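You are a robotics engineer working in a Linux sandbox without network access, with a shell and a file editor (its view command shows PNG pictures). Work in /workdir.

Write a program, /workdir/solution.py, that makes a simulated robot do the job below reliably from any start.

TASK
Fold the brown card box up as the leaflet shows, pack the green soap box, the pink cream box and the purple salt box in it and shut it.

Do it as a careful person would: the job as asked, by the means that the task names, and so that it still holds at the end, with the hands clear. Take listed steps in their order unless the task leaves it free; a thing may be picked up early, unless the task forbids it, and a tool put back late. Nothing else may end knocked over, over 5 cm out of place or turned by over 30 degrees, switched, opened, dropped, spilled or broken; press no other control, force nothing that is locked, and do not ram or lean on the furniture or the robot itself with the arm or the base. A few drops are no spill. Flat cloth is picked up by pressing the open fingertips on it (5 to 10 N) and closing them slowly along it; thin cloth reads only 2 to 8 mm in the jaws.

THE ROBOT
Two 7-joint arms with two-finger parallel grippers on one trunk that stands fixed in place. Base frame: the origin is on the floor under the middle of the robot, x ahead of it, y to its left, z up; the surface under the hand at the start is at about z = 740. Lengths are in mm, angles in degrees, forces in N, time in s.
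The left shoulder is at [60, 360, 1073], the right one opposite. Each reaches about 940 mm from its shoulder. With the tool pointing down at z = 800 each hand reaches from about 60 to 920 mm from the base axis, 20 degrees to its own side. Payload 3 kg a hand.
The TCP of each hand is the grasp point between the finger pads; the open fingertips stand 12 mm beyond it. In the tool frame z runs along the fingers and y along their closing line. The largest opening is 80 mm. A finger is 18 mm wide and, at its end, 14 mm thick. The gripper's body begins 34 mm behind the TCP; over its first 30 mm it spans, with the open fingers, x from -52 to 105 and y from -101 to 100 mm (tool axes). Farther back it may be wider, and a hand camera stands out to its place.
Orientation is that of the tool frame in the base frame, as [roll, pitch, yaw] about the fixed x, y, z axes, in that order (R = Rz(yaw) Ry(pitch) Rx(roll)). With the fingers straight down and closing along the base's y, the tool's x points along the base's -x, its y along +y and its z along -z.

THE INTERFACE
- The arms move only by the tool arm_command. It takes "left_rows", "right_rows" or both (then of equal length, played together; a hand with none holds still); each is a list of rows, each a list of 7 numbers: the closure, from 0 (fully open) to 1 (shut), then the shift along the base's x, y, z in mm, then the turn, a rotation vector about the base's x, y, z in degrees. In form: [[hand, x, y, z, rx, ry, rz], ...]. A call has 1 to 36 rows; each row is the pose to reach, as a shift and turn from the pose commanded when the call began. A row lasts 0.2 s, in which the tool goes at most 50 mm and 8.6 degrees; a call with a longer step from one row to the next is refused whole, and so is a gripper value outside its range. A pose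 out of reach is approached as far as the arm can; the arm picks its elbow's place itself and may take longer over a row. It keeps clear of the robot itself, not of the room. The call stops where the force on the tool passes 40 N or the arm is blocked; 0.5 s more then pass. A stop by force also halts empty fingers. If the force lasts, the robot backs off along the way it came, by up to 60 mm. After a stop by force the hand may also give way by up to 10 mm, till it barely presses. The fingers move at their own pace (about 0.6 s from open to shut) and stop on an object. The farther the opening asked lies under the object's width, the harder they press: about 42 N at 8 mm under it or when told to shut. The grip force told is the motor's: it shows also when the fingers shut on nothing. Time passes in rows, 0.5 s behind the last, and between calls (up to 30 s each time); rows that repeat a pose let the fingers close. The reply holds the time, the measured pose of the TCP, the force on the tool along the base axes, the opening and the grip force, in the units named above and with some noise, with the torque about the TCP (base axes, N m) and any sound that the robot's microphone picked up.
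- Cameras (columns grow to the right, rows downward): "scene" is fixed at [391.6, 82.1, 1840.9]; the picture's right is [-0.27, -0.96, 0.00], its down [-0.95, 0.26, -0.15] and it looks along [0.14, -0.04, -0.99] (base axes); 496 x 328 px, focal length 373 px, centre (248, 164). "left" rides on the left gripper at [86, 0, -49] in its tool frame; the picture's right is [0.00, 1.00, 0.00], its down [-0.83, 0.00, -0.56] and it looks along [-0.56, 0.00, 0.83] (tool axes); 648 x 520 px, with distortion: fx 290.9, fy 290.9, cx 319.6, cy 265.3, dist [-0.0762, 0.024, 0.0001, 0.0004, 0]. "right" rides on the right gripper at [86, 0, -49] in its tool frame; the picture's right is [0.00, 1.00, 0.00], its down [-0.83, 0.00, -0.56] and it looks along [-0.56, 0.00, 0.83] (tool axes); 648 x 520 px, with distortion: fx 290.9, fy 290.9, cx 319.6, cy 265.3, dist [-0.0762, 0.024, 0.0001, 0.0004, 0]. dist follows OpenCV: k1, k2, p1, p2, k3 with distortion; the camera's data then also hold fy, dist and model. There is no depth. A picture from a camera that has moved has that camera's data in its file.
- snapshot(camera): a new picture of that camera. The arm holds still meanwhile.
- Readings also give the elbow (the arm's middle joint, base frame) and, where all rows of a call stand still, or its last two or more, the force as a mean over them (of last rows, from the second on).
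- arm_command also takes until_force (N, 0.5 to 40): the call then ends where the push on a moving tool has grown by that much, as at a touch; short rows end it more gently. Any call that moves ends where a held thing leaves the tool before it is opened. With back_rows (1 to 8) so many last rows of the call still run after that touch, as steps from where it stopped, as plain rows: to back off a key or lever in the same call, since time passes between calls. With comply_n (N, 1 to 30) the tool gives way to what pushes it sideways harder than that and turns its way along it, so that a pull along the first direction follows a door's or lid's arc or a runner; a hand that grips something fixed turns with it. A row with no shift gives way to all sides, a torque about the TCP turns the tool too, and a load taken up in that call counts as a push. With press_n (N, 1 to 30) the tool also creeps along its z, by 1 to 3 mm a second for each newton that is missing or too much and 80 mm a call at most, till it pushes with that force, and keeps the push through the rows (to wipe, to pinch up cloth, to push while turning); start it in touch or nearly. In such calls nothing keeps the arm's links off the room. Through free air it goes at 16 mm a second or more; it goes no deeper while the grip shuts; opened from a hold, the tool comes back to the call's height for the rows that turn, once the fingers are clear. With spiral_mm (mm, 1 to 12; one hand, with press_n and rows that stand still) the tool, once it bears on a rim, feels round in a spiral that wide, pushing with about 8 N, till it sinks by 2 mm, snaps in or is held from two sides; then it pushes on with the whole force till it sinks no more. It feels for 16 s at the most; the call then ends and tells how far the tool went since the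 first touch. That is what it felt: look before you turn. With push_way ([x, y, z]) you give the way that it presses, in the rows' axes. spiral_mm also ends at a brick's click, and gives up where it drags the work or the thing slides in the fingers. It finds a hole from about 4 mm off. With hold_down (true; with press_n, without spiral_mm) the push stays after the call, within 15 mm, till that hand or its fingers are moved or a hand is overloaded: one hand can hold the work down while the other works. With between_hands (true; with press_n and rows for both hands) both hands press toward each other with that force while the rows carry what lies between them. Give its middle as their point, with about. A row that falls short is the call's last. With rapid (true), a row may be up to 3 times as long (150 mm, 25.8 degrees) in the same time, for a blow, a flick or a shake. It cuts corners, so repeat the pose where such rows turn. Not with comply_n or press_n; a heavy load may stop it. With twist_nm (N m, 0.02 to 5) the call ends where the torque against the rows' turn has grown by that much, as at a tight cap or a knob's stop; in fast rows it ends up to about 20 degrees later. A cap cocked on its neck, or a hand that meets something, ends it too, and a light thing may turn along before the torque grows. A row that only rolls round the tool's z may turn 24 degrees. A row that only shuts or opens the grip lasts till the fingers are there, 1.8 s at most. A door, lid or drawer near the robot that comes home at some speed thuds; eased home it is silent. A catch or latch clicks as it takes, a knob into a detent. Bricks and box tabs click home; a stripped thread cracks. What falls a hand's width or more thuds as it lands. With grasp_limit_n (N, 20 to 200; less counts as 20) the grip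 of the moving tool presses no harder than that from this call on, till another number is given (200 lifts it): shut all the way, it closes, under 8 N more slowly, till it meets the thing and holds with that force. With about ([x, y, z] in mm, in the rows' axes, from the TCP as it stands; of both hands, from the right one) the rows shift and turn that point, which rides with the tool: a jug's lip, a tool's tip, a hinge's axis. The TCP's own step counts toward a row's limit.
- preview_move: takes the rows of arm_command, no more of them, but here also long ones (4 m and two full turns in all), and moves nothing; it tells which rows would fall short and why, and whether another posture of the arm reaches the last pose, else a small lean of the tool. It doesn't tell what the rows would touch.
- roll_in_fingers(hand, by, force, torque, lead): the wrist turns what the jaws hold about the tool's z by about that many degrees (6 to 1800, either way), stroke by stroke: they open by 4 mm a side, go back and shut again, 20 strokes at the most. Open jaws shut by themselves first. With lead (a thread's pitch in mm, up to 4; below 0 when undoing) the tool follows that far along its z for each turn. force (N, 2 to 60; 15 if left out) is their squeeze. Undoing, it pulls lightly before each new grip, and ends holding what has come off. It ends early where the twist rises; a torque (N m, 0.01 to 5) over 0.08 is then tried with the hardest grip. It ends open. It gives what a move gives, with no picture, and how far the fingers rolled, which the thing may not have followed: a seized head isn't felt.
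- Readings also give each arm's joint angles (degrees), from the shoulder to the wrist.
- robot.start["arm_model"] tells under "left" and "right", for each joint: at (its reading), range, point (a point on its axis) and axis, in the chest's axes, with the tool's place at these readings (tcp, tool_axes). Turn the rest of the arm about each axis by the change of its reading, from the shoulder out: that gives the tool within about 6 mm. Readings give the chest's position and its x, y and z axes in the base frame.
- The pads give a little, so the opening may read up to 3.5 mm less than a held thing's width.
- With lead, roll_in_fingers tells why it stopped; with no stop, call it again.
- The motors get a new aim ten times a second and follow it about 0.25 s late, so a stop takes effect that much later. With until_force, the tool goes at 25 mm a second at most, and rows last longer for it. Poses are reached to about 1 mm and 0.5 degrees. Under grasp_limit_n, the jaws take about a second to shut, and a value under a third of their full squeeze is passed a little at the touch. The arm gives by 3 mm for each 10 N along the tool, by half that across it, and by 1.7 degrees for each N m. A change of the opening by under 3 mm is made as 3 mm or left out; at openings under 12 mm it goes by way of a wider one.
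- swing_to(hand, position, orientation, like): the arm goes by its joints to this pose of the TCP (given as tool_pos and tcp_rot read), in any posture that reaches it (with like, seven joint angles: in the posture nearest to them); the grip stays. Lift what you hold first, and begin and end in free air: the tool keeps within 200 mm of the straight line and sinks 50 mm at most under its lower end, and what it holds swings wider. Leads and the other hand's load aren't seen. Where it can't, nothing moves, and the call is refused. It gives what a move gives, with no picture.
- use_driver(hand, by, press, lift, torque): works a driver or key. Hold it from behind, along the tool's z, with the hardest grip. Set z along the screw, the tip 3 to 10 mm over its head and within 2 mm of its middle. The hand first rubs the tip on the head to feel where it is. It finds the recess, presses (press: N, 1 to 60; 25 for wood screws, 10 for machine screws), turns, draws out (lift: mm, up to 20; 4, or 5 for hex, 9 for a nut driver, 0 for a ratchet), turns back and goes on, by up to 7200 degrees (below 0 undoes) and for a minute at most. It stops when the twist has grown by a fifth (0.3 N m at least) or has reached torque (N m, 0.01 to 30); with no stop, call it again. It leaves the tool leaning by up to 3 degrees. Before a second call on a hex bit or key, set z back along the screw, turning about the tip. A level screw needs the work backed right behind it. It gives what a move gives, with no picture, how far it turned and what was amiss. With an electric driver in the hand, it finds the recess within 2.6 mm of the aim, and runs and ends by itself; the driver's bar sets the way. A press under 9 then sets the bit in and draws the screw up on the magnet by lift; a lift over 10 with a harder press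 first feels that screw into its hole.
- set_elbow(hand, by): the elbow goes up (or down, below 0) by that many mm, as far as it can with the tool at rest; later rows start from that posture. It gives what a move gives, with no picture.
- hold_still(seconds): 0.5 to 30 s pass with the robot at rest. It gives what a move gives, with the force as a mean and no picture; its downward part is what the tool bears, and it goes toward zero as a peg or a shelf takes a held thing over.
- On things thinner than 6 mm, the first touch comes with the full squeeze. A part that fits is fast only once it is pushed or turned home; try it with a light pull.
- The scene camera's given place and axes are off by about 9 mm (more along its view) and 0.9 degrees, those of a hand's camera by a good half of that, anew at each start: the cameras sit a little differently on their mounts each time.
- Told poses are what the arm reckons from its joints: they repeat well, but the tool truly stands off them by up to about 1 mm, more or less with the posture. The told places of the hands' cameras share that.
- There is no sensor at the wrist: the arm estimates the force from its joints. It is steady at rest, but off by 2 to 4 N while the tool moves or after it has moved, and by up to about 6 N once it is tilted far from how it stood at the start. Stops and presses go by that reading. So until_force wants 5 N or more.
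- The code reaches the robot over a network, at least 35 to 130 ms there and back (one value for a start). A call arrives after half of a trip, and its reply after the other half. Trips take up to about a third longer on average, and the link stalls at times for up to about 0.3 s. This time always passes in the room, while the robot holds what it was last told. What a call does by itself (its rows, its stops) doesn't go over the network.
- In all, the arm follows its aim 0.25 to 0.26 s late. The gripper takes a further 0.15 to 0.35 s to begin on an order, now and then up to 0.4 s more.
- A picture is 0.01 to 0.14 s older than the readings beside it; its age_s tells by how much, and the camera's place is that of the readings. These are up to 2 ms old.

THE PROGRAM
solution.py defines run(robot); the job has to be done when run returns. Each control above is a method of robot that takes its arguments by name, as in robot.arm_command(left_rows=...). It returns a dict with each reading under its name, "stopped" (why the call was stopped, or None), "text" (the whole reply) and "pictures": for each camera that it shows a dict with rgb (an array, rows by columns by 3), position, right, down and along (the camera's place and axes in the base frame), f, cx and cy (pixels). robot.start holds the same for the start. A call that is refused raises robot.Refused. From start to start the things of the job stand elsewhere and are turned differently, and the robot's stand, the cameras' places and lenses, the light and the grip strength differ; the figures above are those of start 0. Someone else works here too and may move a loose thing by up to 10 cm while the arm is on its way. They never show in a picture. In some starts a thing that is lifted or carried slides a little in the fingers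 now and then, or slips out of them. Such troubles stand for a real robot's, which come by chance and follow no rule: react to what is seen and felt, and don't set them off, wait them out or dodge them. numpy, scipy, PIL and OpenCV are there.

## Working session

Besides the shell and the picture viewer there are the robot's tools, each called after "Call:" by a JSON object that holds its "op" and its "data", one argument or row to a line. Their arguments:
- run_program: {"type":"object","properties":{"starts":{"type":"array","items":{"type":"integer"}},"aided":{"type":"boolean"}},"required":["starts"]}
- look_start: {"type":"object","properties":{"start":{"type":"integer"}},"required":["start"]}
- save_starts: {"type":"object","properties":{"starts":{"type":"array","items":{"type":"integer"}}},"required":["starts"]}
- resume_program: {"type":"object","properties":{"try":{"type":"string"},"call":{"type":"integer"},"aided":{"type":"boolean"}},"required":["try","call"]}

Start 0 reads:
t: 0.0
left_tool_pos: [590.0, 272.1, 1007.5]
left_tcp_rot: [-180.0, 0.0, 180.0]
left_ft_force: [0.0, 0.0, 0.0]
left_wrist_torque: [0.0, 0.0, 0.0]
left_finger_gap: 80.0
left_grip_force: 0.1
left_joint angles: [6.4, 2.4, 3.0, 125.5, -0.2, 52.1, 9.6]
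left_elbow: [154.0, 344.9, 1385.0]
right_tool_pos: [489.8, -185.2, 1048.3]
right_tcp_rot: [180.0, 0.1, -179.9]
right_ft_force: [0.0, 0.0, 0.0]
right_wrist_torque: [0.0, 0.0, 0.0]
right_finger_gap: 80.0
right_grip_force: 0.0
right_joint angles: [14.6, -12.9, 7.3, 136.5, 1.9, 56.3, 20.6]
right_elbow: [66.0, -347.8, 1399.0]
chest position: [-0.1, 0.1, 1073.0]
chest axes: [[1.0, 0.0, 0.0], [0.0, 1.0, 0.0], [0.0, 0.0, 1.0]]
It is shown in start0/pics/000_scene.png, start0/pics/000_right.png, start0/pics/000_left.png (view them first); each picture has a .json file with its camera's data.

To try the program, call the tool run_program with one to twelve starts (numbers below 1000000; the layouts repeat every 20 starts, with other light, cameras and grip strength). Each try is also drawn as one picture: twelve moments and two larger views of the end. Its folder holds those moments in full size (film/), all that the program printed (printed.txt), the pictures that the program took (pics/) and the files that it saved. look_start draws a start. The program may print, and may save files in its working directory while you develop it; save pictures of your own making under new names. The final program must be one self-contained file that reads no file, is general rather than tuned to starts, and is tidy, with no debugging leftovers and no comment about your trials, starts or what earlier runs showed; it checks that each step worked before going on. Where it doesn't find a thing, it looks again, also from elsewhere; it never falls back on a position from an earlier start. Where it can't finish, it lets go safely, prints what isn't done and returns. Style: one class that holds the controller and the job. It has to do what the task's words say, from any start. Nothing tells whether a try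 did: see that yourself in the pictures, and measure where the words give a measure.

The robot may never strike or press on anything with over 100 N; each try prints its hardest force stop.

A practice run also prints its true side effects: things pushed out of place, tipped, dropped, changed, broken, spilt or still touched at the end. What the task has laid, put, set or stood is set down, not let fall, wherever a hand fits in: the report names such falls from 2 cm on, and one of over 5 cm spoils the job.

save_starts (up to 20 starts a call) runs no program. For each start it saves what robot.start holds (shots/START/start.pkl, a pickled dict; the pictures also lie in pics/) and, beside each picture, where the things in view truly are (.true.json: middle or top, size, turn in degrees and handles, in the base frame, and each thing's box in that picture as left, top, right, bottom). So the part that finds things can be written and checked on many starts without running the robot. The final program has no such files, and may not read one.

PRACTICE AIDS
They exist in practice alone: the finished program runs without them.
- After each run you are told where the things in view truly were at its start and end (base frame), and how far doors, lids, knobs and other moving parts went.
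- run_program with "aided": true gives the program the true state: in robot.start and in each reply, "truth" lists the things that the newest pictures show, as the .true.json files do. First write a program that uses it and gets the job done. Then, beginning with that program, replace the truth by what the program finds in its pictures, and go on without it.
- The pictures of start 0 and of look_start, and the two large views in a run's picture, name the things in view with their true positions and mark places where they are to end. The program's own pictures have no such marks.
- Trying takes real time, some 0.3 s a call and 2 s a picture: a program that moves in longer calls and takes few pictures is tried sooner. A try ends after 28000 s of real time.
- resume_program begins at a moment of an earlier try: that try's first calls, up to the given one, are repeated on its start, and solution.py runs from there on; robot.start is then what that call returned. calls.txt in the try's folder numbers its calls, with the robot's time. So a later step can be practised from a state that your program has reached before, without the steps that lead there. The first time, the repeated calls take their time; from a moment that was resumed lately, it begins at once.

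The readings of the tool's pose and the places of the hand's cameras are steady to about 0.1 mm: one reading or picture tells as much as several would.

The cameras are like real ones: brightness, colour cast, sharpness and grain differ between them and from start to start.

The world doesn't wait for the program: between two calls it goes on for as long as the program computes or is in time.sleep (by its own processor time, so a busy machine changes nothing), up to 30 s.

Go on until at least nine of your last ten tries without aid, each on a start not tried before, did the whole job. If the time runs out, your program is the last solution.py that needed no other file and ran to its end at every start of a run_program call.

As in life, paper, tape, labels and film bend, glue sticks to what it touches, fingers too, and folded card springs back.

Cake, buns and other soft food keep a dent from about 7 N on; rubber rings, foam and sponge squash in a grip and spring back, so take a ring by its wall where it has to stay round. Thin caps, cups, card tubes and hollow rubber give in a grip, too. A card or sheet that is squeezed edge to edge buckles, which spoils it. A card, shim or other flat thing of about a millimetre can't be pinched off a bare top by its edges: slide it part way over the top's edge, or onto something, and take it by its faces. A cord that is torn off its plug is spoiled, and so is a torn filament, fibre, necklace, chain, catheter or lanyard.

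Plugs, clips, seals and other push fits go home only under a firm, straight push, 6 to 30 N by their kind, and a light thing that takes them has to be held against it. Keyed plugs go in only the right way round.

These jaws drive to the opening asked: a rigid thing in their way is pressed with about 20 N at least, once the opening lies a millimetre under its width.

```bash
cd /workdir; ls -laR . | head -60; cat start0/pics/*.json; nproc; free -g; python3 -c "import cv2, scipy, numpy; print(cv2.__version__, scipy.__version__, numpy.__version__)"
```

```text
.:
total 16
drwxr-xr-x  4 agent agent 4096 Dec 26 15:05 .
drwxr-xr-x 22 root  root  4096 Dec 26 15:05 ..
drwxr-xr-x  2 agent agent 4096 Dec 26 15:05 pics
drwxr-xr-x  3 agent agent 4096 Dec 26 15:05 start0

./pics:
total 8
drwxr-xr-x 2 agent agent 4096 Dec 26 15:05 .
drwxr-xr-x 4 agent agent 4096 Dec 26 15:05 ..

./start0:
total 12
drwxr-xr-x 3 agent agent 4096 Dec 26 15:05 .
drwxr-xr-x 4 agent agent 4096 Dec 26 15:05 ..
drwxr-xr-x 2 agent agent 4096 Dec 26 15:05 pics

./start0/pics:
total 1132
drwxr-xr-x 2 agent agent   4096 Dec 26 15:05 .
drwxr-xr-x 3 agent agent   4096 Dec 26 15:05 ..
-rw-r--r-- 1 agent agent    272 Jan  1  1970 000_left.json
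-rw-r--r-- 1 agent agent 378323 Jan  1  1970 000_left.png
-rw-r--r-- 1 agent agent    269 Jan  1  1970 000_right.json
-rw-r--r-- 1 agent agent 484421 Jan  1  1970 000_right.png
-rw-r--r-- 1 agent agent    194 Jan  1  1970 000_scene.json
-rw-r--r-- 1 agent agent 268097 Jan  1  1970 000_scene.png
{"position": [503.9, 271.3, 1055.4], "right": [0.0007, 1.0, -0.0001], "down": [0.8265, -0.0005, 0.5628], "along": [0.5628, -0.0005, -0.8266], "f": 290.9, "cx": 319.6, "cy": 265.3, "fy": 290.9, "dist": [-0.0762, 0.024, 0.0001, 0.0004, 0], "model": "radial", "age_s": 0.081}{"position": [403.7, -185.4, 1097.8], "right": [0.0007, 1.0, 0.0], "down": [0.8259, -0.0006, 0.5638], "along": [0.5638, -0.0004, -0.8259], "f": 290.9, "cx": 319.6, "cy": 265.3, "fy": 290.9, "dist": [-0.0762, 0.024, 0.0001, 0.0004, 0], "model": "radial", "age_s": 0.073}{"position": [391.6, 82.1, 1840.9], "right": [-0.2672, -0.9636, 0.0], "down": [-0.9528, 0.2642, -0.1495], "along": [0.1441, -0.04, -0.9888], "f": 373.4, "cx": 248.0, "cy": 164.0, "age_s": 0.078}2
               total        used        free      shared  buff/cache   available
Mem:               3           0           3           0           0           3
Swap:              0           0           0
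4.12.0 1.16.1 2.3.5
```

View /workdir/start0/pics/000_scene.png

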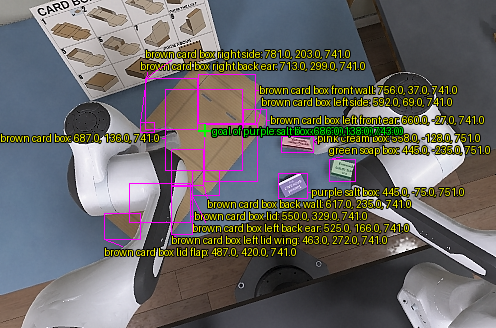

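View /workdir/start0/pics/000_right.png

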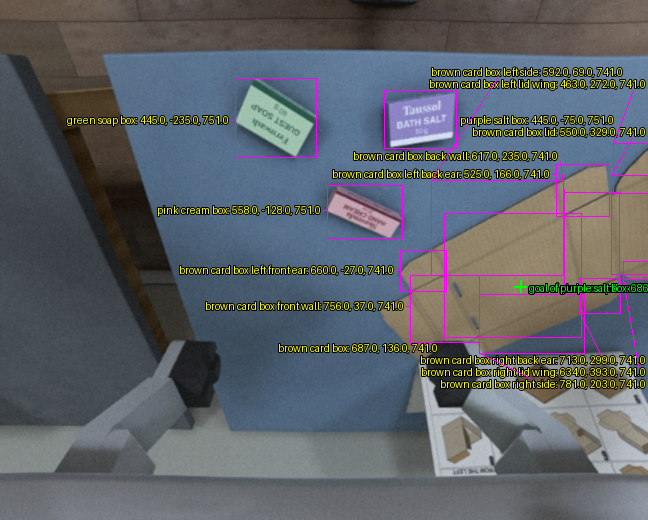

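View /workdir/start0/pics/000_left.png

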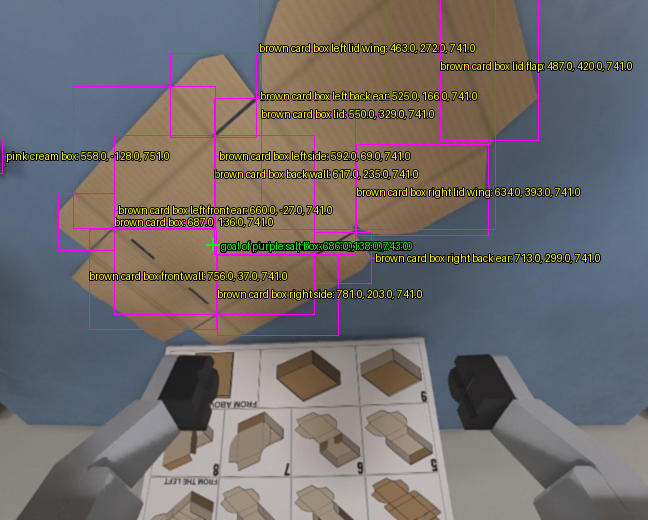

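Call:
{"op": "save_starts", "data": {
  "starts": [0,1,2,3,4,5,6,7,8,9,10,11,12,13,14,15,16,17,18,19]
}}

```text
shots/0: start.pkl, pics/000_scene.true.json, pics/000_right.true.json, pics/000_left.true.json
shots/1: start.pkl, pics/000_scene.true.json, pics/000_right.true.json, pics/000_left.true.json
shots/2: start.pkl, pics/000_scene.true.json, pics/000_right.true.json, pics/000_left.true.json
shots/3: start.pkl, pics/000_scene.true.json, pics/000_right.true.json, pics/000_left.true.json
shots/4: start.pkl, pics/000_scene.true.json, pics/000_right.true.json, pics/000_left.true.json
shots/5: start.pkl, pics/000_scene.true.json, pics/000_right.true.json, pics/000_left.true.json
shots/6: start.pkl, pics/000_scene.true.json, pics/000_right.true.json, pics/000_left.true.json
shots/7: start.pkl, pics/000_scene.true.json, pics/000_right.true.json, pics/000_left.true.json
shots/8: start.pkl, pics/000_scene.true.json, pics/000_right.true.json, pics/000_left.true.json
shots/9: start.pkl, pics/000_scene.true.json, pics/000_right.true.json, pics/000_left.true.json
shots/10: start.pkl, pics/000_scene.true.json, pics/000_right.true.json, pics/000_left.true.json
shots/11: start.pkl, pics/000_scene.true.json, pics/000_right.true.json, pics/000_left.true.json
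shots/12: start.pkl, pics/000_scene.true.json, pics/000_right.true.json, pics/000_left.true.json
shots/13: start.pkl, pics/000_scene.true.json, pics/000_right.true.json, pics/000_left.true.json
shots/14: start.pkl, pics/000_scene.true.json, pics/000_right.true.json, pics/000_left.true.json
shots/15: start.pkl, pics/000_scene.true.json, pics/000_right.true.json, pics/000_left.true.json
shots/16: start.pkl, pics/000_scene.true.json, pics/000_right.true.json, pics/000_left.true.json
shots/17: start.pkl, pics/000_scene.true.json, pics/000_right.true.json, pics/000_left.true.json
shots/18: start.pkl, pics/000_scene.true.json, pics/000_right.true.json, pics/000_left.true.json
shots/19: start.pkl, pics/000_scene.true.json, pics/000_right.true.json, pics/000_left.true.json
```

Call:
{"op": "look_start", "data": {
  "start": 1
}}

```text
t: 0.0
left_tool_pos: [577.6, 106.7, 993.2]
left_tcp_rot: [-180.0, 0.0, -180.0]
left_ft_force: [0.0, 0.0, 0.0]
left_wrist_torque: [0.0, 0.0, 0.0]
left_finger_gap: 79.9
left_grip_force: 0.1
left_joint angles: [20.2, 9.8, 6.1, 118.1, -1.3, 52.2, 26.9]
left_elbow: [182.9, 304.9, 1371.1]
right_tool_pos: [540.8, -278.0, 978.4]
right_tcp_rot: [180.0, 0.0, -180.0]
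right_ft_force: [0.0, 0.0, 0.0]
right_wrist_torque: [0.0, 0.0, 0.0]
right_finger_gap: 79.9
right_grip_force: 0.2
right_joint angles: [5.3, -3.0, 4.4, 136.9, 0.3, 46.0, 9.5]
right_elbow: [124.9, -347.9, 1393.0]
chest position: [0.1, 0.0, 1073.0]
chest axes: [[1.0, 0.0004, 0.0], [-0.0004, 1.0, 0.0], [0.0, 0.0, 1.0]]
pictures: runs/002_start1/pics/000_scene.png, runs/002_start1/pics/000_right.png, runs/002_start1/pics/000_left.png
```

```bash
cd /workdir; ls -R shots/0; cat shots/0/pics/000_scene.true.json; echo; python3 -c "
import pickle
d=pickle.load(open('shots/0/start.pkl','rb'))
for k,v in d.items():
    if k=='pictures':
        for c,p in v.items(): print(c,{a:(b if a!='rgb' else b.shape) for a,b in p.items()})
    else: print(k,v)
"
```

```text
shots/0:
pics
start.pkl

shots/0/pics:
000_left.json
000_left.png
000_left.true.json
000_right.json
000_right.png
000_right.true.json
000_scene.json
000_scene.png
000_scene.true.json
{"time_s": 0.0, "things": [{"name": "brown card box", "centre": [687.0, 136.0, 741.0], "size": [173.0, 183.0, 3.0], "yaw": 35.0, "tilt": 0, "foot_top_z": [740.0, 743.0], "box": [165, 89, 242, 170]}, {"name": "green soap box", "centre": [445.0, -235.0, 751.0], "size": [75.0, 48.0, 22.0], "yaw": -121.0, "tilt": 0, "foot_top_z": [740.0, 762.0], "box": [329, 159, 355, 181]}, {"name": "brown card box inside", "top": [686.0, 138.0, 743.0], "size": [146.0, 146.0], "yaw": 35.0}, {"name": "pink cream box", "centre": [558.0, -128.0, 751.0], "size": [95.0, 30.0, 22.0], "yaw": -115.0, "tilt": 0, "foot_top_z": [740.0, 762.0], "box": [281, 136, 313, 152]}, {"name": "purple salt box", "centre": [445.0, -75.0, 751.0], "size": [70.0, 45.0, 22.0], "yaw": 100.0, "tilt": 0, "foot_top_z": [740.0, 762.0], "box": [278, 173, 307, 198]}, {"name": "brown card box back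 wall", "centre": [617.0, 235.0, 741.0], "moves": "turns", "axis": [0.82, 0.58, 0.0], "pivot": [634.0, 211.0, 741.0], "now": -0.0, "shut_open": [90.0, 0.0], "box": [171, 149, 203, 185]}, {"name": "brown card box lid", "centre": [550.0, 329.0, 741.0], "moves": "turns", "axis": [0.82, 0.58, 0.0], "pivot": [600.0, 258.0, 741.0], "now": 0.0, "shut_open": [90.0, 0.0], "box": [129, 183, 190, 222]}, {"name": "brown card box left back ear", "centre": [525.0, 166.0, 741.0], "handles": [[521.0, 191.0, 741.0]], "moves": "turns", "axis": [0.82, 0.58, 0.0], "pivot": [541.0, 141.0, 741.0], "now": 0.0, "shut_open": [90.0, 0.0], "box": [192, 170, 219, 195]}, {"name": "brown card box right back ear", "centre": [713.0, 299.0, 741.0], "handles": [[697.0, 315.0, 741.0]], "moves": "turns", "axis": [0.82, 0.58, 0.0], "pivot": [731.0, 275.0, 741.0], "now": 0.0, "shut_open": [90.0, 0.0], "box": [140, 122, 154, 132]}, {"name": "brown card box left lid wing", "centre": [463.0, 272.0, 741.0], "handles": [[439.0, 272.0, 741.0]], "moves": "turns", "axis": [-0.58, 0.82, 0.0], "pivot": [483.0, 282.0, 741.0], "now": 0.0, "shut_open": [90.0, 0.0], "box": [171, 186, 192, 234]}, {"name": "brown card box right lid wing", "centre": [634.0, 393.0, 741.0], "handles": [[642.0, 415.0, 741.0]], "moves": "turns", "axis": [0.58, -0.82, 0.0], "pivot": [617.0, 377.0, 741.0], "now": 0.0, "shut_open": [90.0, 0.0]}, {"name": "brown card box lid flap", "centre": [487.0, 420.0, 741.0], "handles": [[476.0, 434.0, 741.0]], "moves": "turns", "axis": [0.82, 0.58, 0.0], "pivot": [501.0, 400.0, 741.0], "now": 0.0, "shut_open": [90.0, 0.0], "box": [104, 213, 140, 239]}, {"name": "brown card box left side", "centre": [592.0, 69.0, 741.0], "moves": "turns", "axis": [-0.58, 0.82, 0.0], "pivot": [616.0, 86.0, 741.0], "now": 0.0, "shut_open":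 [90.0, 0.0], "box": [204, 124, 257, 181]}, {"name": "brown card box right side", "centre": [781.0, 203.0, 741.0], "moves": "turns", "axis": [0.58, -0.82, 0.0], "pivot": [757.0, 186.0, 741.0], "now": -0.0, "shut_open": [90.0, 0.0], "box": [145, 78, 197, 129]}, {"name": "brown card box left front ear", "centre": [660.0, -27.0, 741.0], "handles": [[682.0, -38.0, 741.0]], "moves": "turns", "axis": [-0.82, -0.58, 0.0], "pivot": [643.0, -3.0, 741.0], "now": -0.0, "shut_open": [90.0, 0.0], "box": [243, 109, 266, 135]}, {"name": "brown card box front wall", "centre": [756.0, 37.0, 741.0], "moves": "turns", "axis": [-0.82, -0.58, 0.0], "pivot": [740.0, 61.0, 741.0], "now": -0.0, "shut_open": [90.0, 0.0], "box": [198, 74, 255, 123]}]}
stopped None
text t: 0.0
left_tool_pos: [590.0, 272.1, 1007.5]
left_tcp_rot: [-180.0, 0.0, 180.0]
left_ft_force: [0.0, 0.0, 0.0]
left_wrist_torque: [0.0, 0.0, 0.0]
left_finger_gap: 80.0
left_grip_force: 0.1
left_joint angles: [6.4, 2.4, 3.0, 125.5, -0.2, 52.1, 9.6]
left_elbow: [154.0, 344.9, 1385.0]
right_tool_pos: [489.8, -185.2, 1048.3]
right_tcp_rot: [180.0, 0.1, -179.9]
right_ft_force: [0.0, 0.0, 0.0]
right_wrist_torque: [0.0, 0.0, 0.0]
right_finger_gap: 80.0
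right_grip_force: 0.0
right_joint angles: [14.6, -12.9, 7.3, 136.5, 1.9, 56.3, 20.6]
right_elbow: [66.0, -347.8, 1399.0]
chest position: [-0.1, 0.1, 1073.0]
chest axes: [[1.0, 0.0, 0.0], [0.0, 1.0, 0.0], [0.0, 0.0, 1.0]]
t 0.0
left_tool_pos [590.0, 272.1, 1007.5]
left_tcp_rot [-180.0, 0.0, 180.0]
left_ft_force [0.0, 0.0, 0.0]
left_wrist_torque [0.0, 0.0, 0.0]
left_finger_gap 80.0
left_grip_force 0.1
left_joint angles [6.4, 2.4, 3.0, 125.5, -0.2, 52.1, 9.6]
left_elbow [154.0, 344.9, 1385.0]
right_tool_pos [489.8, -185.2, 1048.3]
right_tcp_rot [180.0, 0.1, -179.9]
right_ft_force [0.0, 0.0, 0.0]
right_wrist_torque [0.0, 0.0, 0.0]
right_finger_gap 80.0
right_grip_force 0.0
right_joint angles [14.6, -12.9, 7.3, 136.5, 1.9, 56.3, 20.6]
right_elbow [66.0, -347.8, 1399.0]
chest position [-0.1, 0.1, 1073.0]
chest axes [[1.0, 0.0, 0.0], [0.0, 1.0, 0.0], [0.0, 0.0, 1.0]]
scene {'position': array([ 391.6,   82.1, 1840.9]), 'right': array([-0.2672, -0.9636,  0.    ]), 'down': array([-0.9528,  0.2642, -0.1495]), 'along': array([ 0.1441, -0.04  , -0.9888]), 'f': 373.4, 'cx': 248.0, 'cy': 164.0, 'age_s': 0.078, 'rgb': (328, 496, 3)}
right {'position': array([ 403.7, -185.4, 1097.8]), 'right': array([7.e-04, 1.e+00, 0.e+00]), 'down': array([ 8.259e-01, -6.000e-04,  5.638e-01]), 'along': array([ 5.638e-01, -4.000e-04, -8.259e-01]), 'f': 290.9, 'cx': 319.6, 'cy': 265.3, 'fy': 290.9, 'dist': array([-0.0762,  0.024 ,  0.0001,  0.0004,  0.    ]), 'model': 'radial', 'age_s': 0.073, 'rgb': (520, 648, 3)}
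left {'position': array([ 503.9,  271.3, 1055.4]), 'right': array([ 7.e-04,  1.e+00, -1.e-04]), 'down': array([ 8.265e-01, -5.000e-04,  5.628e-01]), 'along': array([ 5.628e-01, -5.000e-04, -8.266e-01]), 'f': 290.9, 'cx': 319.6, 'cy': 265.3, 'fy': 290.9, 'dist': array([-0.0762,  0.024 ,  0.0001,  0.0004,  0.    ]), 'model': 'radial', 'age_s': 0.081, 'rgb': (520, 648, 3)}
arm_model {'left': {'at': [6.44, 2.38, 2.99, 125.54, -0.16, 52.1, 9.56], 'range': [[-164.0, 164.0], [-99.0, 99.0], [-164.0, 164.0], [6.0, 174.0], [-164.0, 164.0], [-33.0, 179.0], [-209.0, 119.0]], 'point': [[60.0, 360.0, 0.0], [60.0, 360.0, 0.0], [73.1, 358.5, 315.7], [154.4, 345.0, 312.3], [503.2, 286.7, 141.4], [503.2, 286.7, 141.4], [589.9, 272.2, 34.3]], 'axis': [[0.0, 0.0, -1.0], [0.1122, 0.9937, 0.0], [-0.0413, 0.0047, -0.9991], [0.1638, 0.9865, -0.0022], [-0.778, 0.1305, 0.6146], [0.1655, 0.9862, 0.0], [0.0004, -0.0001, 1.0]], 'slides': [False, False, False, False, False, False, False], 'tcp': [589.9, 272.2, -65.7], 'tool_axes': [[-1.0, -0.0007, 0.0004], [-0.0007, 1.0, 0.0001], [-0.0004, 0.0001, -1.0]]}, 'right': {'at': [14.64, -12.92, 7.26, 136.49, 1.93, 56.29, 20.59], 'range': [[-164.0, 164.0], [-99.0, 99.0], [-164.0, 164.0], [6.0, 174.0], [-164.0, 164.0], [-33.0, 179.0], [-209.0, 119.0]], 'point': [[60.0, -360.0, 0.0], [60.0, -360.0, 0.0], [-8.4, -377.9, 308.0], [66.2, -347.6, 326.3], [407.1, -216.2, 182.1], [407.1, -216.2, 182.1], [489.5, -185.2, 75.2]], 'axis': [[0.0, 0.0, 1.0], [-0.2527, 0.9676, 0.0], [-0.2163, -0.0565, 0.9747], [-0.3699, 0.9287, -0.0283], [0.7789, 0.2934, -0.5543], [-0.3526, 0.9358, -0.0002], [0.0009, 0.0002, -1.0]], 'slides': [False, False, False, False, False, False, False], 'tcp': [489.6, -185.2, -24.8], 'tool_axes': [[-1.0, -0.0009, -0.0009], [-0.0009, 1.0, 0.0002], [0.0009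, 0.0002, -1.0]]}}
```

View /workdir/runs/002_start1/pics/000_scene.png

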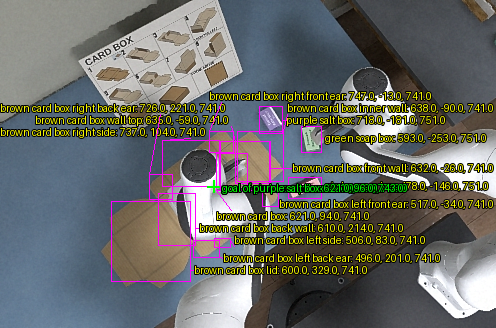

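```bash
cd /workdir; mkdir -p tools view; cat > tools/survey.py <<'E'
import pickle, json, numpy as np, cv2
from PIL import Image
ims=[]
for s in range(20):
    d=pickle.load(open(f'shots/{s}/start.pkl','rb'))
    T={}
    for c in ['scene','left','right']:
        for t in json.load(open(f'shots/{s}/pics/000_{c}.true.json'))['things']: T[t['name']]=t
    print('==',s,'L',d['left_tool_pos'],'R',d['right_tool_pos'],'cam',d['scene']['position'],d['scene']['f'],d['scene']['rgb'].shape, d['left']['rgb'].shape,d['left']['f'])
    for n,t in T.items():
        if 'moves' not in t: print('   ',n,t.get('centre',t.get('top')),t['size'],t['yaw'],t.get('foot_top_z'))
    print('    parts',len([n for n,t in T.items() if 'moves' in t]))
    im=d['scene']['rgb'].copy(); cv2.putText(im,str(s),(5,20),0,0.7,(255,255,0),2); ims.append(cv2.resize(im,(496,328)))
for k in range(2):
    sub=ims[k*12:k*12+12]
    while len(sub)%3: sub.append(np.zeros_like(ims[0]))
    Image.fromarray(np.vstack([np.hstack(sub[i:i+3]) for i in range(0,len(sub),3)])).save(f'view/scenes{k}.png')
E
python3 tools/survey.py
```

```text
Traceback (most recent call last):
  File "/workdir/tools/survey.py", line 9, in <module>
    print('==',s,'L',d['left_tool_pos'],'R',d['right_tool_pos'],'cam',d['scene']['position'],d['scene']['f'],d['scene']['rgb'].shape, d['left']['rgb'].shape,d['left']['f'])
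                                                                      ~^^^^^^^^^
KeyError: 'scene'
```

View /workdir/view/scenes0.png

```text
The path /workdir/view/scenes0.png does not exist. Please provide a valid path.
```

View /workdir/view/scenes1.png

```text
The path /workdir/view/scenes1.png does not exist. Please provide a valid path.
```

```bash
cd /workdir; sed -i "s/    T={}/    T={}; d.update(d['pictures'])/" tools/survey.py; python3 tools/survey.py
```

```text
== 0 L [590.0, 272.1, 1007.5] R [489.8, -185.2, 1048.3] cam [ 391.6   82.1 1840.9] 373.4 (328, 496, 3) (520, 648, 3) 290.9
    brown card box [687.0, 136.0, 741.0] [173.0, 183.0, 3.0] 35.0 [740.0, 743.0]
    green soap box [445.0, -235.0, 751.0] [75.0, 48.0, 22.0] -121.0 [740.0, 762.0]
    brown card box inside [686.0, 138.0, 743.0] [146.0, 146.0] 35.0 None
    pink cream box [558.0, -128.0, 751.0] [95.0, 30.0, 22.0] -115.0 [740.0, 762.0]
    purple salt box [445.0, -75.0, 751.0] [70.0, 45.0, 22.0] 100.0 [740.0, 762.0]
    parts 11
== 1 L [577.6, 106.7, 993.2] R [540.8, -278.0, 978.4] cam [ 363.7  139.2 2111.1] 450.6 (328, 496, 3) (520, 648, 3) 290.9
    brown card box [621.0, 94.0, 741.0] [173.0, 183.0, 3.0] 5.0 [740.0, 743.0]
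    green soap box [593.0, -253.0, 751.0] [75.0, 48.0, 22.0] -24.0 [740.0, 762.0]
    brown card box inside [621.0, 96.0, 743.0] [146.0, 146.0] 5.0 None
    pink cream box [478.0, -146.0, 751.0] [95.0, 30.0, 22.0] 80.0 [740.0, 762.0]
    purple salt box [718.0, -181.0, 751.0] [70.0, 45.0, 22.0] -3.0 [740.0, 762.0]
    parts 11
== 2 L [556.0, 202.4, 1062.3] R [571.2, -273.6, 1024.7] cam [ 266.2   16.5 1780.9] 340.7 (328, 496, 3) (520, 648, 3) 290.9
    brown card box [515.0, 122.0, 741.0] [173.0, 183.0, 3.0] 6.0 [740.0, 743.0]
    green soap box [447.0, -246.0, 751.0] [75.0, 48.0, 22.0] -50.0 [740.0, 762.0]
    brown card box inside [515.0, 124.0, 743.0] [146.0, 146.0] 6.0 None
    pink cream box [549.0, -190.0, 751.0] [95.0, 30.0, 22.0] 133.0 [740.0, 762.0]
    purple salt box [701.0, -127.0, 751.0] [70.0, 45.0, 22.0] -135.0 [740.0, 762.0]
    parts 11
== 3 L [651.6, 119.3, 1018.3] R [513.6, -322.6, 1078.0] cam [ 410.8 -244.  1773.8] 356.8 (328, 496, 3) (520, 648, 3) 290.9
    brown card box [651.0, 56.0, 741.0] [173.0, 183.0, 3.0] 19.0 [740.0, 743.0]
    green soap box [451.0, -79.0, 751.0] [75.0, 48.0, 22.0] 140.0 [740.0, 762.0]
    brown card box inside [651.0, 58.0, 743.0] [146.0, 146.0] 19.0 None
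    pink cream box [504.0, -362.0, 751.0] [95.0, 30.0, 22.0] -73.0 [740.0, 762.0]
    purple salt box [690.0, -346.0, 751.0] [70.0, 45.0, 22.0] -32.0 [740.0, 762.0]
    leaflet [942.0, 76.0, 873.0] [420.0, 193.0, 265.0] -80.0 [740.0, 1005.0]
    parts 10
== 4 L [563.3, 248.7, 1006.4] R [637.1, -225.5, 1073.3] cam [  -9.   982.6 1798.5] 450.6 (328, 496, 3) (520, 648, 3) 290.9
    brown card box [514.0, 197.0, 741.0] [173.0, 183.0, 3.0] -2.0 [740.0, 743.0]
    green soap box [382.0, -138.0, 751.0] [75.0, 48.0, 22.0] -79.0 [740.0, 762.0]
    brown card box inside [515.0, 198.0, 743.0] [146.0, 146.0] -2.0 None
    pink cream box [592.0, -130.0, 751.0] [95.0, 30.0, 22.0] 94.0 [740.0, 762.0]
    purple salt box [754.0, -129.0, 751.0] [70.0, 45.0, 22.0] 71.0 [740.0, 762.0]
    leaflet [844.0, 370.0, 873.0] [420.0, 193.0, 265.0] -91.0 [740.0, 1005.0]
    parts 10
== 5 L [408.5, 39.0, 1073.6] R [423.4, -293.2, 1027.0] cam [ 438.4   19.1 1825.2] 437.0 (328, 496, 3) (520, 648, 3) 290.9
    brown card box [593.0, -9.0, 741.0] [173.0, 183.0, 3.0] -20.0 [740.0, 743.0]
    green soap box [531.0, -321.0, 751.0] [75.0, 48.0, 22.0] -174.0 [740.0, 762.0]
    brown card box inside [594.0, -7.0, 743.0] [146.0, 146.0] -20.0 None
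    pink cream box [676.0, -299.0, 751.0] [95.0, 30.0, 22.0] 20.0 [740.0, 762.0]
    purple salt box [436.0, -312.0, 751.0] [70.0, 45.0, 22.0] -125.0 [740.0, 762.0]
    parts 9
== 6 L [470.7, 226.6, 1040.7] R [565.3, -261.8, 1026.5] cam [ 218.6  139.2 2155. ] 450.6 (328, 496, 3) (520, 648, 3) 290.9
    brown card box [516.0, 198.0, 741.0] [173.0, 183.0, 3.0] 16.0 [740.0, 743.0]
    green soap box [432.0, -163.0, 751.0] [75.0, 48.0, 22.0] -105.0 [740.0, 762.0]
    brown card box inside [516.0, 199.0, 743.0] [146.0, 146.0] 16.0 None
    pink cream box [581.0, -196.0, 751.0] [95.0, 30.0, 22.0] 94.0 [740.0, 762.0]
    purple salt box [582.0, -52.0, 751.0] [70.0, 45.0, 22.0] 177.0 [740.0, 762.0]
    parts 11
== 7 L [492.6, 173.0, 1056.2] R [549.7, -296.0, 997.5] cam [ 559.7 -126.5 1799.5] 340.7 (328, 496, 3) (520, 648, 3) 290.9
    brown card box [609.0, 165.0, 741.0] [173.0, 183.0, 3.0] -9.0 [740.0, 743.0]
    green soap box [518.0, -100.0, 751.0] [75.0, 48.0, 22.0] 36.0 [740.0, 762.0]
    brown card box inside [610.0, 167.0, 743.0] [146.0, 146.0] -9.0 None
    pink cream box [660.0, -251.0, 751.0] [95.0, 30.0, 22.0] 20.0 [740.0, 762.0]
    purple salt box [695.0, -88.0, 751.0] [70.0, 45.0, 22.0] 54.0 [740.0, 762.0]
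    parts 11
== 8 L [536.9, 171.5, 1007.0] R [537.9, -228.8, 1000.9] cam [ 248.5  -83.8 1759.9] 390.6 (328, 496, 3) (520, 648, 3) 290.9
    brown card box [519.0, 142.0, 741.0] [173.0, 183.0, 3.0] 1.0 [740.0, 743.0]
    green soap box [564.0, -214.0, 751.0] [75.0, 48.0, 22.0] -152.0 [740.0, 762.0]
    brown card box inside [519.0, 144.0, 743.0] [146.0, 146.0] 1.0 None
    pink cream box [545.0, -302.0, 751.0] [95.0, 30.0, 22.0] -11.0 [740.0, 762.0]
    purple salt box [765.0, -258.0, 751.0] [70.0, 45.0, 22.0] -108.0 [740.0, 762.0]
    parts 11
== 9 L [577.6, 366.1, 981.0] R [579.8, -159.7, 1070.8] cam [ 232.   -32.8 1806.7] 294.9 (328, 496, 3) (520, 648, 3) 290.9
    brown card box [466.0, 206.0, 741.0] [173.0, 183.0, 3.0] -44.0 [740.0, 743.0]
    green soap box [428.0, -193.0, 751.0] [75.0, 48.0, 22.0] 119.0 [740.0, 762.0]
    brown card box inside [467.0, 208.0, 743.0] [146.0, 146.0] -44.0 None
    pink cream box [571.0, -166.0, 751.0] [95.0, 30.0, 22.0] -52.0 [740.0, 762.0]
    purple salt box [581.0, -32.0, 751.0] [70.0, 45.0, 22.0] -119.0 [740.0, 762.0]
    parts 11
== 10 L [481.6, 189.0, 993.4] R [457.0, -302.7, 974.2] cam [ 450.4  -18.8 1787.2] 329.2 (328, 496, 3) (520, 648, 3) 290.9
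    brown card box [575.0, 57.0, 741.0] [173.0, 183.0, 3.0] -34.0 [740.0, 743.0]
    green soap box [417.0, -193.0, 751.0] [75.0, 48.0, 22.0] -126.0 [740.0, 762.0]
    brown card box inside [576.0, 59.0, 743.0] [146.0, 146.0] -34.0 None
    pink cream box [735.0, -133.0, 751.0] [95.0, 30.0, 22.0] 154.0 [740.0, 762.0]
    purple salt box [644.0, -254.0, 751.0] [70.0, 45.0, 22.0] 169.0 [740.0, 762.0]
    parts 11
== 11 L [453.7, 292.0, 1066.2] R [566.1, -112.3, 1045.9] cam [ -56.5  826.3 1425.3] 382.4 (328, 496, 3) (520, 648, 3) 290.9
    brown card box [508.0, 233.0, 741.0] [173.0, 183.0, 3.0] 6.0 [740.0, 743.0]
    green soap box [409.0, -63.0, 751.0] [75.0, 48.0, 22.0] -112.0 [740.0, 762.0]
    brown card box inside [507.0, 235.0, 743.0] [146.0, 146.0] 6.0 None
    pink cream box [529.0, -86.0, 751.0] [95.0, 30.0, 22.0] 118.0 [740.0, 762.0]
    purple salt box [649.0, -87.0, 751.0] [70.0, 45.0, 22.0] 112.0 [740.0, 762.0]
    parts 11
== 12 L [556.3, 211.8, 1073.4] R [583.9, -282.1, 974.1] cam [ 195.4 -124.4 2131.5] 420.2 (328, 496, 3) (520, 648, 3) 290.9
    brown card box [501.0, 162.0, 741.0] [173.0, 183.0, 3.0] -10.0 [740.0, 743.0]
    green soap box [637.0, -131.0, 751.0] [75.0, 48.0, 22.0] 108.0 [740.0, 762.0]
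    brown card box inside [501.0, 164.0, 743.0] [146.0, 146.0] -10.0 None
    pink cream box [499.0, -242.0, 751.0] [95.0, 30.0, 22.0] 34.0 [740.0, 762.0]
    purple salt box [432.0, -142.0, 751.0] [70.0, 45.0, 22.0] -98.0 [740.0, 762.0]
    parts 11
== 13 L [473.7, 252.6, 1001.4] R [514.1, -234.8, 1006.9] cam [ 473.5  -78.6 1802.8] 411.3 (328, 496, 3) (520, 648, 3) 290.9
    brown card box [590.0, 206.0, 741.0] [173.0, 183.0, 3.0] -12.0 [740.0, 743.0]
    green soap box [599.0, -218.0, 751.0] [75.0, 48.0, 22.0] 44.0 [740.0, 762.0]
    brown card box inside [591.0, 208.0, 743.0] [146.0, 146.0] -12.0 None
    pink cream box [712.0, -271.0, 751.0] [95.0, 30.0, 22.0] -9.0 [740.0, 762.0]
    purple salt box [811.0, -100.0, 751.0] [70.0, 45.0, 22.0] 46.0 [740.0, 762.0]
    parts 11
== 14 L [584.9, 103.2, 1026.8] R [590.8, -347.2, 1017.5] cam [ 264.   734.7 1431.2] 319.0 (328, 496, 3) (520, 648, 3) 290.9
    brown card box [500.0, 87.0, 741.0] [173.0, 183.0, 3.0] -3.0 [740.0, 743.0]
    green soap box [698.0, -212.0, 751.0] [75.0, 48.0, 22.0] -20.0 [740.0, 762.0]
    brown card box inside [500.0, 88.0, 743.0] [146.0, 146.0] -3.0 None
    pink cream box [575.0, -285.0, 751.0] [95.0, 30.0, 22.0] 168.0 [740.0, 762.0]
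    purple salt box [501.0, -199.0, 751.0] [70.0, 45.0, 22.0] 55.0 [740.0, 762.0]
    leaflet [814.0, 191.0, 873.0] [420.0, 193.0, 265.0] -82.0 [740.0, 1005.0]
    parts 10
== 15 L [630.3, 194.2, 1058.2] R [543.0, -354.0, 1076.1] cam [  66.2 -645.  1420.2] 450.6 (328, 496, 3) (520, 648, 3) 290.9
    brown card box [584.0, 67.0, 741.0] [173.0, 183.0, 3.0] 1.0 [740.0, 743.0]
    green soap box [480.0, -239.0, 751.0] [75.0, 48.0, 22.0] 173.0 [740.0, 762.0]
    brown card box inside [584.0, 69.0, 743.0] [146.0, 146.0] 1.0 None
    pink cream box [620.0, -201.0, 751.0] [95.0, 30.0, 22.0] 9.0 [740.0, 762.0]
    purple salt box [636.0, -338.0, 751.0] [70.0, 45.0, 22.0] -67.0 [740.0, 762.0]
    leaflet [875.0, 302.0, 873.0] [420.0, 193.0, 265.0] -96.0 [740.0, 1005.0]
    parts 10
== 16 L [634.8, 161.0, 978.1] R [605.6, -312.9, 1059.5] cam [ -22.1  678.5 1500.4] 367.0 (328, 496, 3) (520, 648, 3) 290.9
    brown card box [443.0, 124.0, 741.0] [173.0, 183.0, 3.0] 14.0 [740.0, 743.0]
    brown card box inside [443.0, 125.0, 743.0] [146.0, 146.0] 14.0 None
    pink cream box [629.0, -128.0, 751.0] [95.0, 30.0, 22.0] -118.0 [740.0, 762.0]
    purple salt box [580.0, -277.0, 751.0] [70.0, 45.0, 22.0] 16.0 [740.0, 762.0]
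    leaflet [799.0, 112.0, 873.0] [420.0, 193.0, 265.0] -88.0 [740.0, 1005.0]
    parts 11
== 17 L [480.6, 64.7, 997.9] R [456.0, -285.8, 1051.3] cam [ 361.4  671.5 1580.3] 344.9 (328, 496, 3) (520, 648, 3) 290.9
    brown card box [439.0, 46.0, 741.0] [173.0, 183.0, 3.0] 21.0 [740.0, 743.0]
    green soap box [494.0, -261.0, 751.0] [75.0, 48.0, 22.0] 26.0 [740.0, 762.0]
    brown card box inside [439.0, 47.0, 743.0] [146.0, 146.0] 21.0 None
    pink cream box [412.0, -391.0, 751.0] [95.0, 30.0, 22.0] -136.0 [740.0, 762.0]
    purple salt box [605.0, -242.0, 751.0] [70.0, 45.0, 22.0] -135.0 [740.0, 762.0]
    parts 11
== 18 L [548.7, 192.5, 998.6] R [469.4, -271.7, 1061.9] cam [  34.6  849.  1422.4] 378.7 (328, 496, 3) (520, 648, 3) 290.9
    brown card box [457.0, 196.0, 741.0] [173.0, 183.0, 3.0] -26.0 [740.0, 743.0]
    green soap box [531.0, -220.0, 751.0] [75.0, 48.0, 22.0] -66.0 [740.0, 762.0]
    brown card box inside [458.0, 197.0, 743.0] [146.0, 146.0] -26.0 None
    pink cream box [386.0, -238.0, 751.0] [95.0, 30.0, 22.0] 144.0 [740.0, 762.0]
    purple salt box [345.0, -100.0, 751.0] [70.0, 45.0, 22.0] -6.0 [740.0, 762.0]
    leaflet [824.0, 151.0, 873.0] [420.0, 193.0, 265.0] -81.0 [740.0, 1005.0]
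    parts 10
== 19 L [577.1, 213.4, 1064.0] R [514.9, -317.5, 974.7] cam [ 276.7  692.7 1570.7] 366.6 (328, 496, 3) (520, 648, 3) 290.9
    brown card box [452.0, 136.0, 741.0] [173.0, 183.0, 3.0] -2.0 [740.0, 743.0]
    green soap box [511.0, -344.0, 751.0] [75.0, 48.0, 22.0] 150.0 [740.0, 762.0]
    brown card box inside [453.0, 138.0, 743.0] [146.0, 146.0] -2.0 None
    pink cream box [416.0, -308.0, 751.0] [95.0, 30.0, 22.0] 109.0 [740.0, 762.0]
    purple salt box [530.0, -171.0, 751.0] [70.0, 45.0, 22.0] -20.0 [740.0, 762.0]
    leaflet [791.0, 249.0, 873.0] [420.0, 193.0, 265.0] -110.0 [740.0, 1005.0]
    parts 10
```

View /workdir/view/scenes0.png

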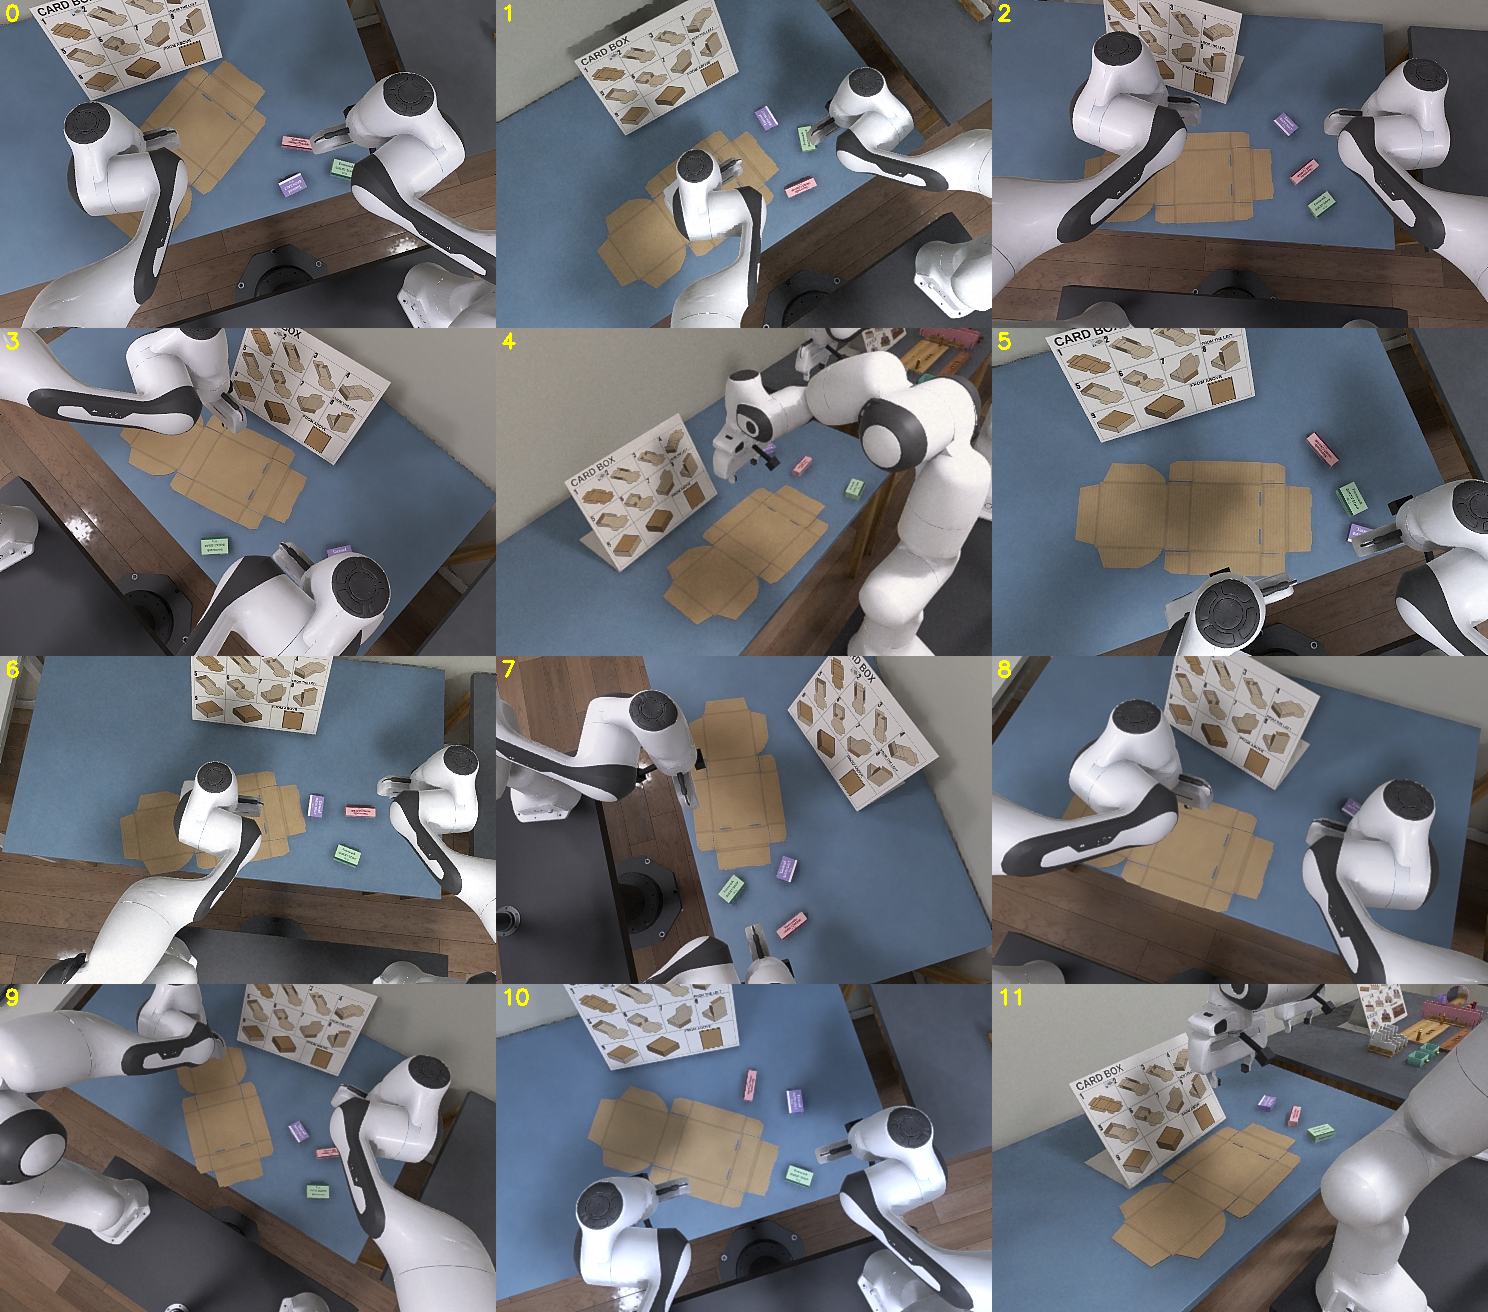

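View /workdir/view/scenes1.png

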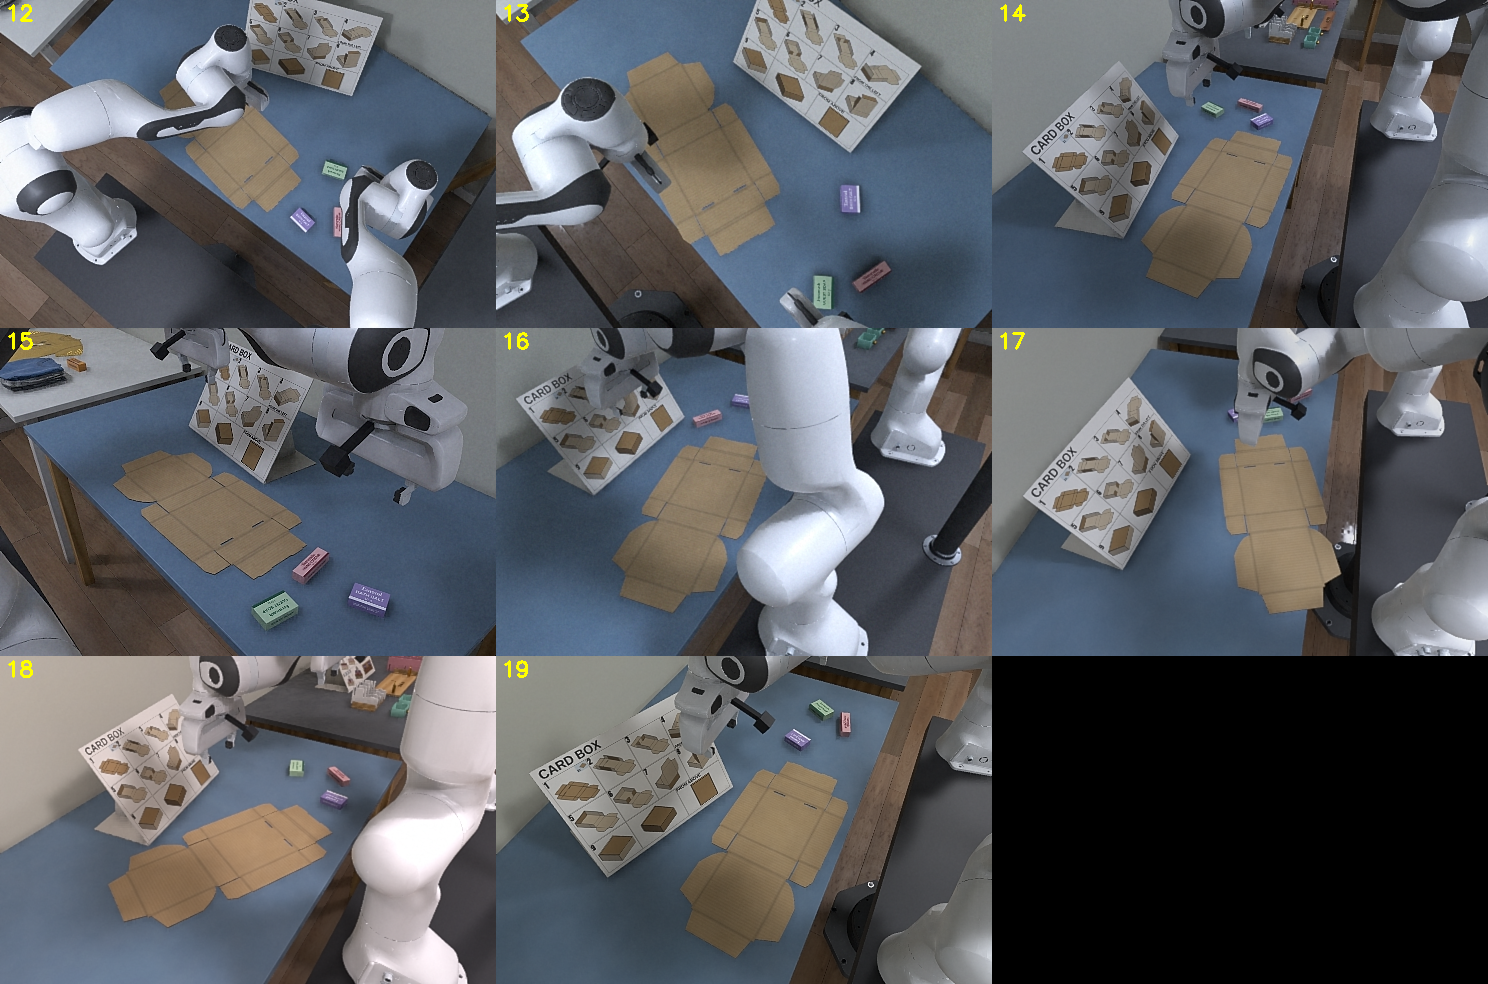

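```bash
cd /workdir; cat > solution.py <<'E'
import numpy as np, json
from scipy.spatial.transform import Rotation as Rot
def rpy(r): return Rot.from_euler('xyz', r, degrees=True)
DOWN=Rot.from_matrix(np.diag([-1.,1,-1]))
class C:
    def __init__(s,robot):
        s.r=robot; st=robot.start
        s.p={h:np.array(st[h+'_tool_pos'],float) for h in('left','right')}
        s.R={h:rpy(st[h+'_tcp_rot']) for h in('left','right')}
        s.g={'left':0,'right':0}
    def go(s,h,p,R,g=None,**kw):
        if g is not None: s.g[h]=g
        d=np.array(p,float)-s.p[h]; rv=(R*s.R[h].inv()).as_rotvec(degrees=True)
        n=int(max(np.linalg.norm(d)/40,np.linalg.norm(rv)/7))+1
        rows=[[s.g[h],*(d*k/n),*(rv*k/n)] for k in range(1,n+1)]
        o=s.r.arm_command(**{h+'_rows':np.array(rows).tolist()},**kw)
        s.p[h]=np.array(p,float); s.R[h]=R
        print(h,np.round(p),o[h+'_tool_pos'],o['stopped'])
        return o
def run(robot):
    c=C(robot)
    print(robot.start.get('truth'))
    o=c.go('right',[450,-400,1050],DOWN)
    print(o['text']); print(o.keys(), o['pictures'].keys())
    for y in (250,370,490):
        c.go('left',[700,y,960],Rot.from_euler('y',-25,degrees=True)*DOWN)
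        o=robot.snapshot(camera='left')
    print(o['text']); print(o.keys(), o['pictures'].keys())
    c.go('left',[620,370,1000],Rot.from_euler('y',-25,degrees=True)*DOWN)
    o=robot.snapshot(camera='left')
    for y in (100,200,400):
        c.go('left',[560,y,900],Rot.from_euler('y',34,degrees=True)*DOWN)
        o=robot.snapshot(camera='left')
    c.go('left',[560,280,1050],Rot.from_euler('y',34,degrees=True)*DOWN)
    o=robot.snapshot(camera='left')
    print(o.get('truth'))
E
```

```text
(no output)
```

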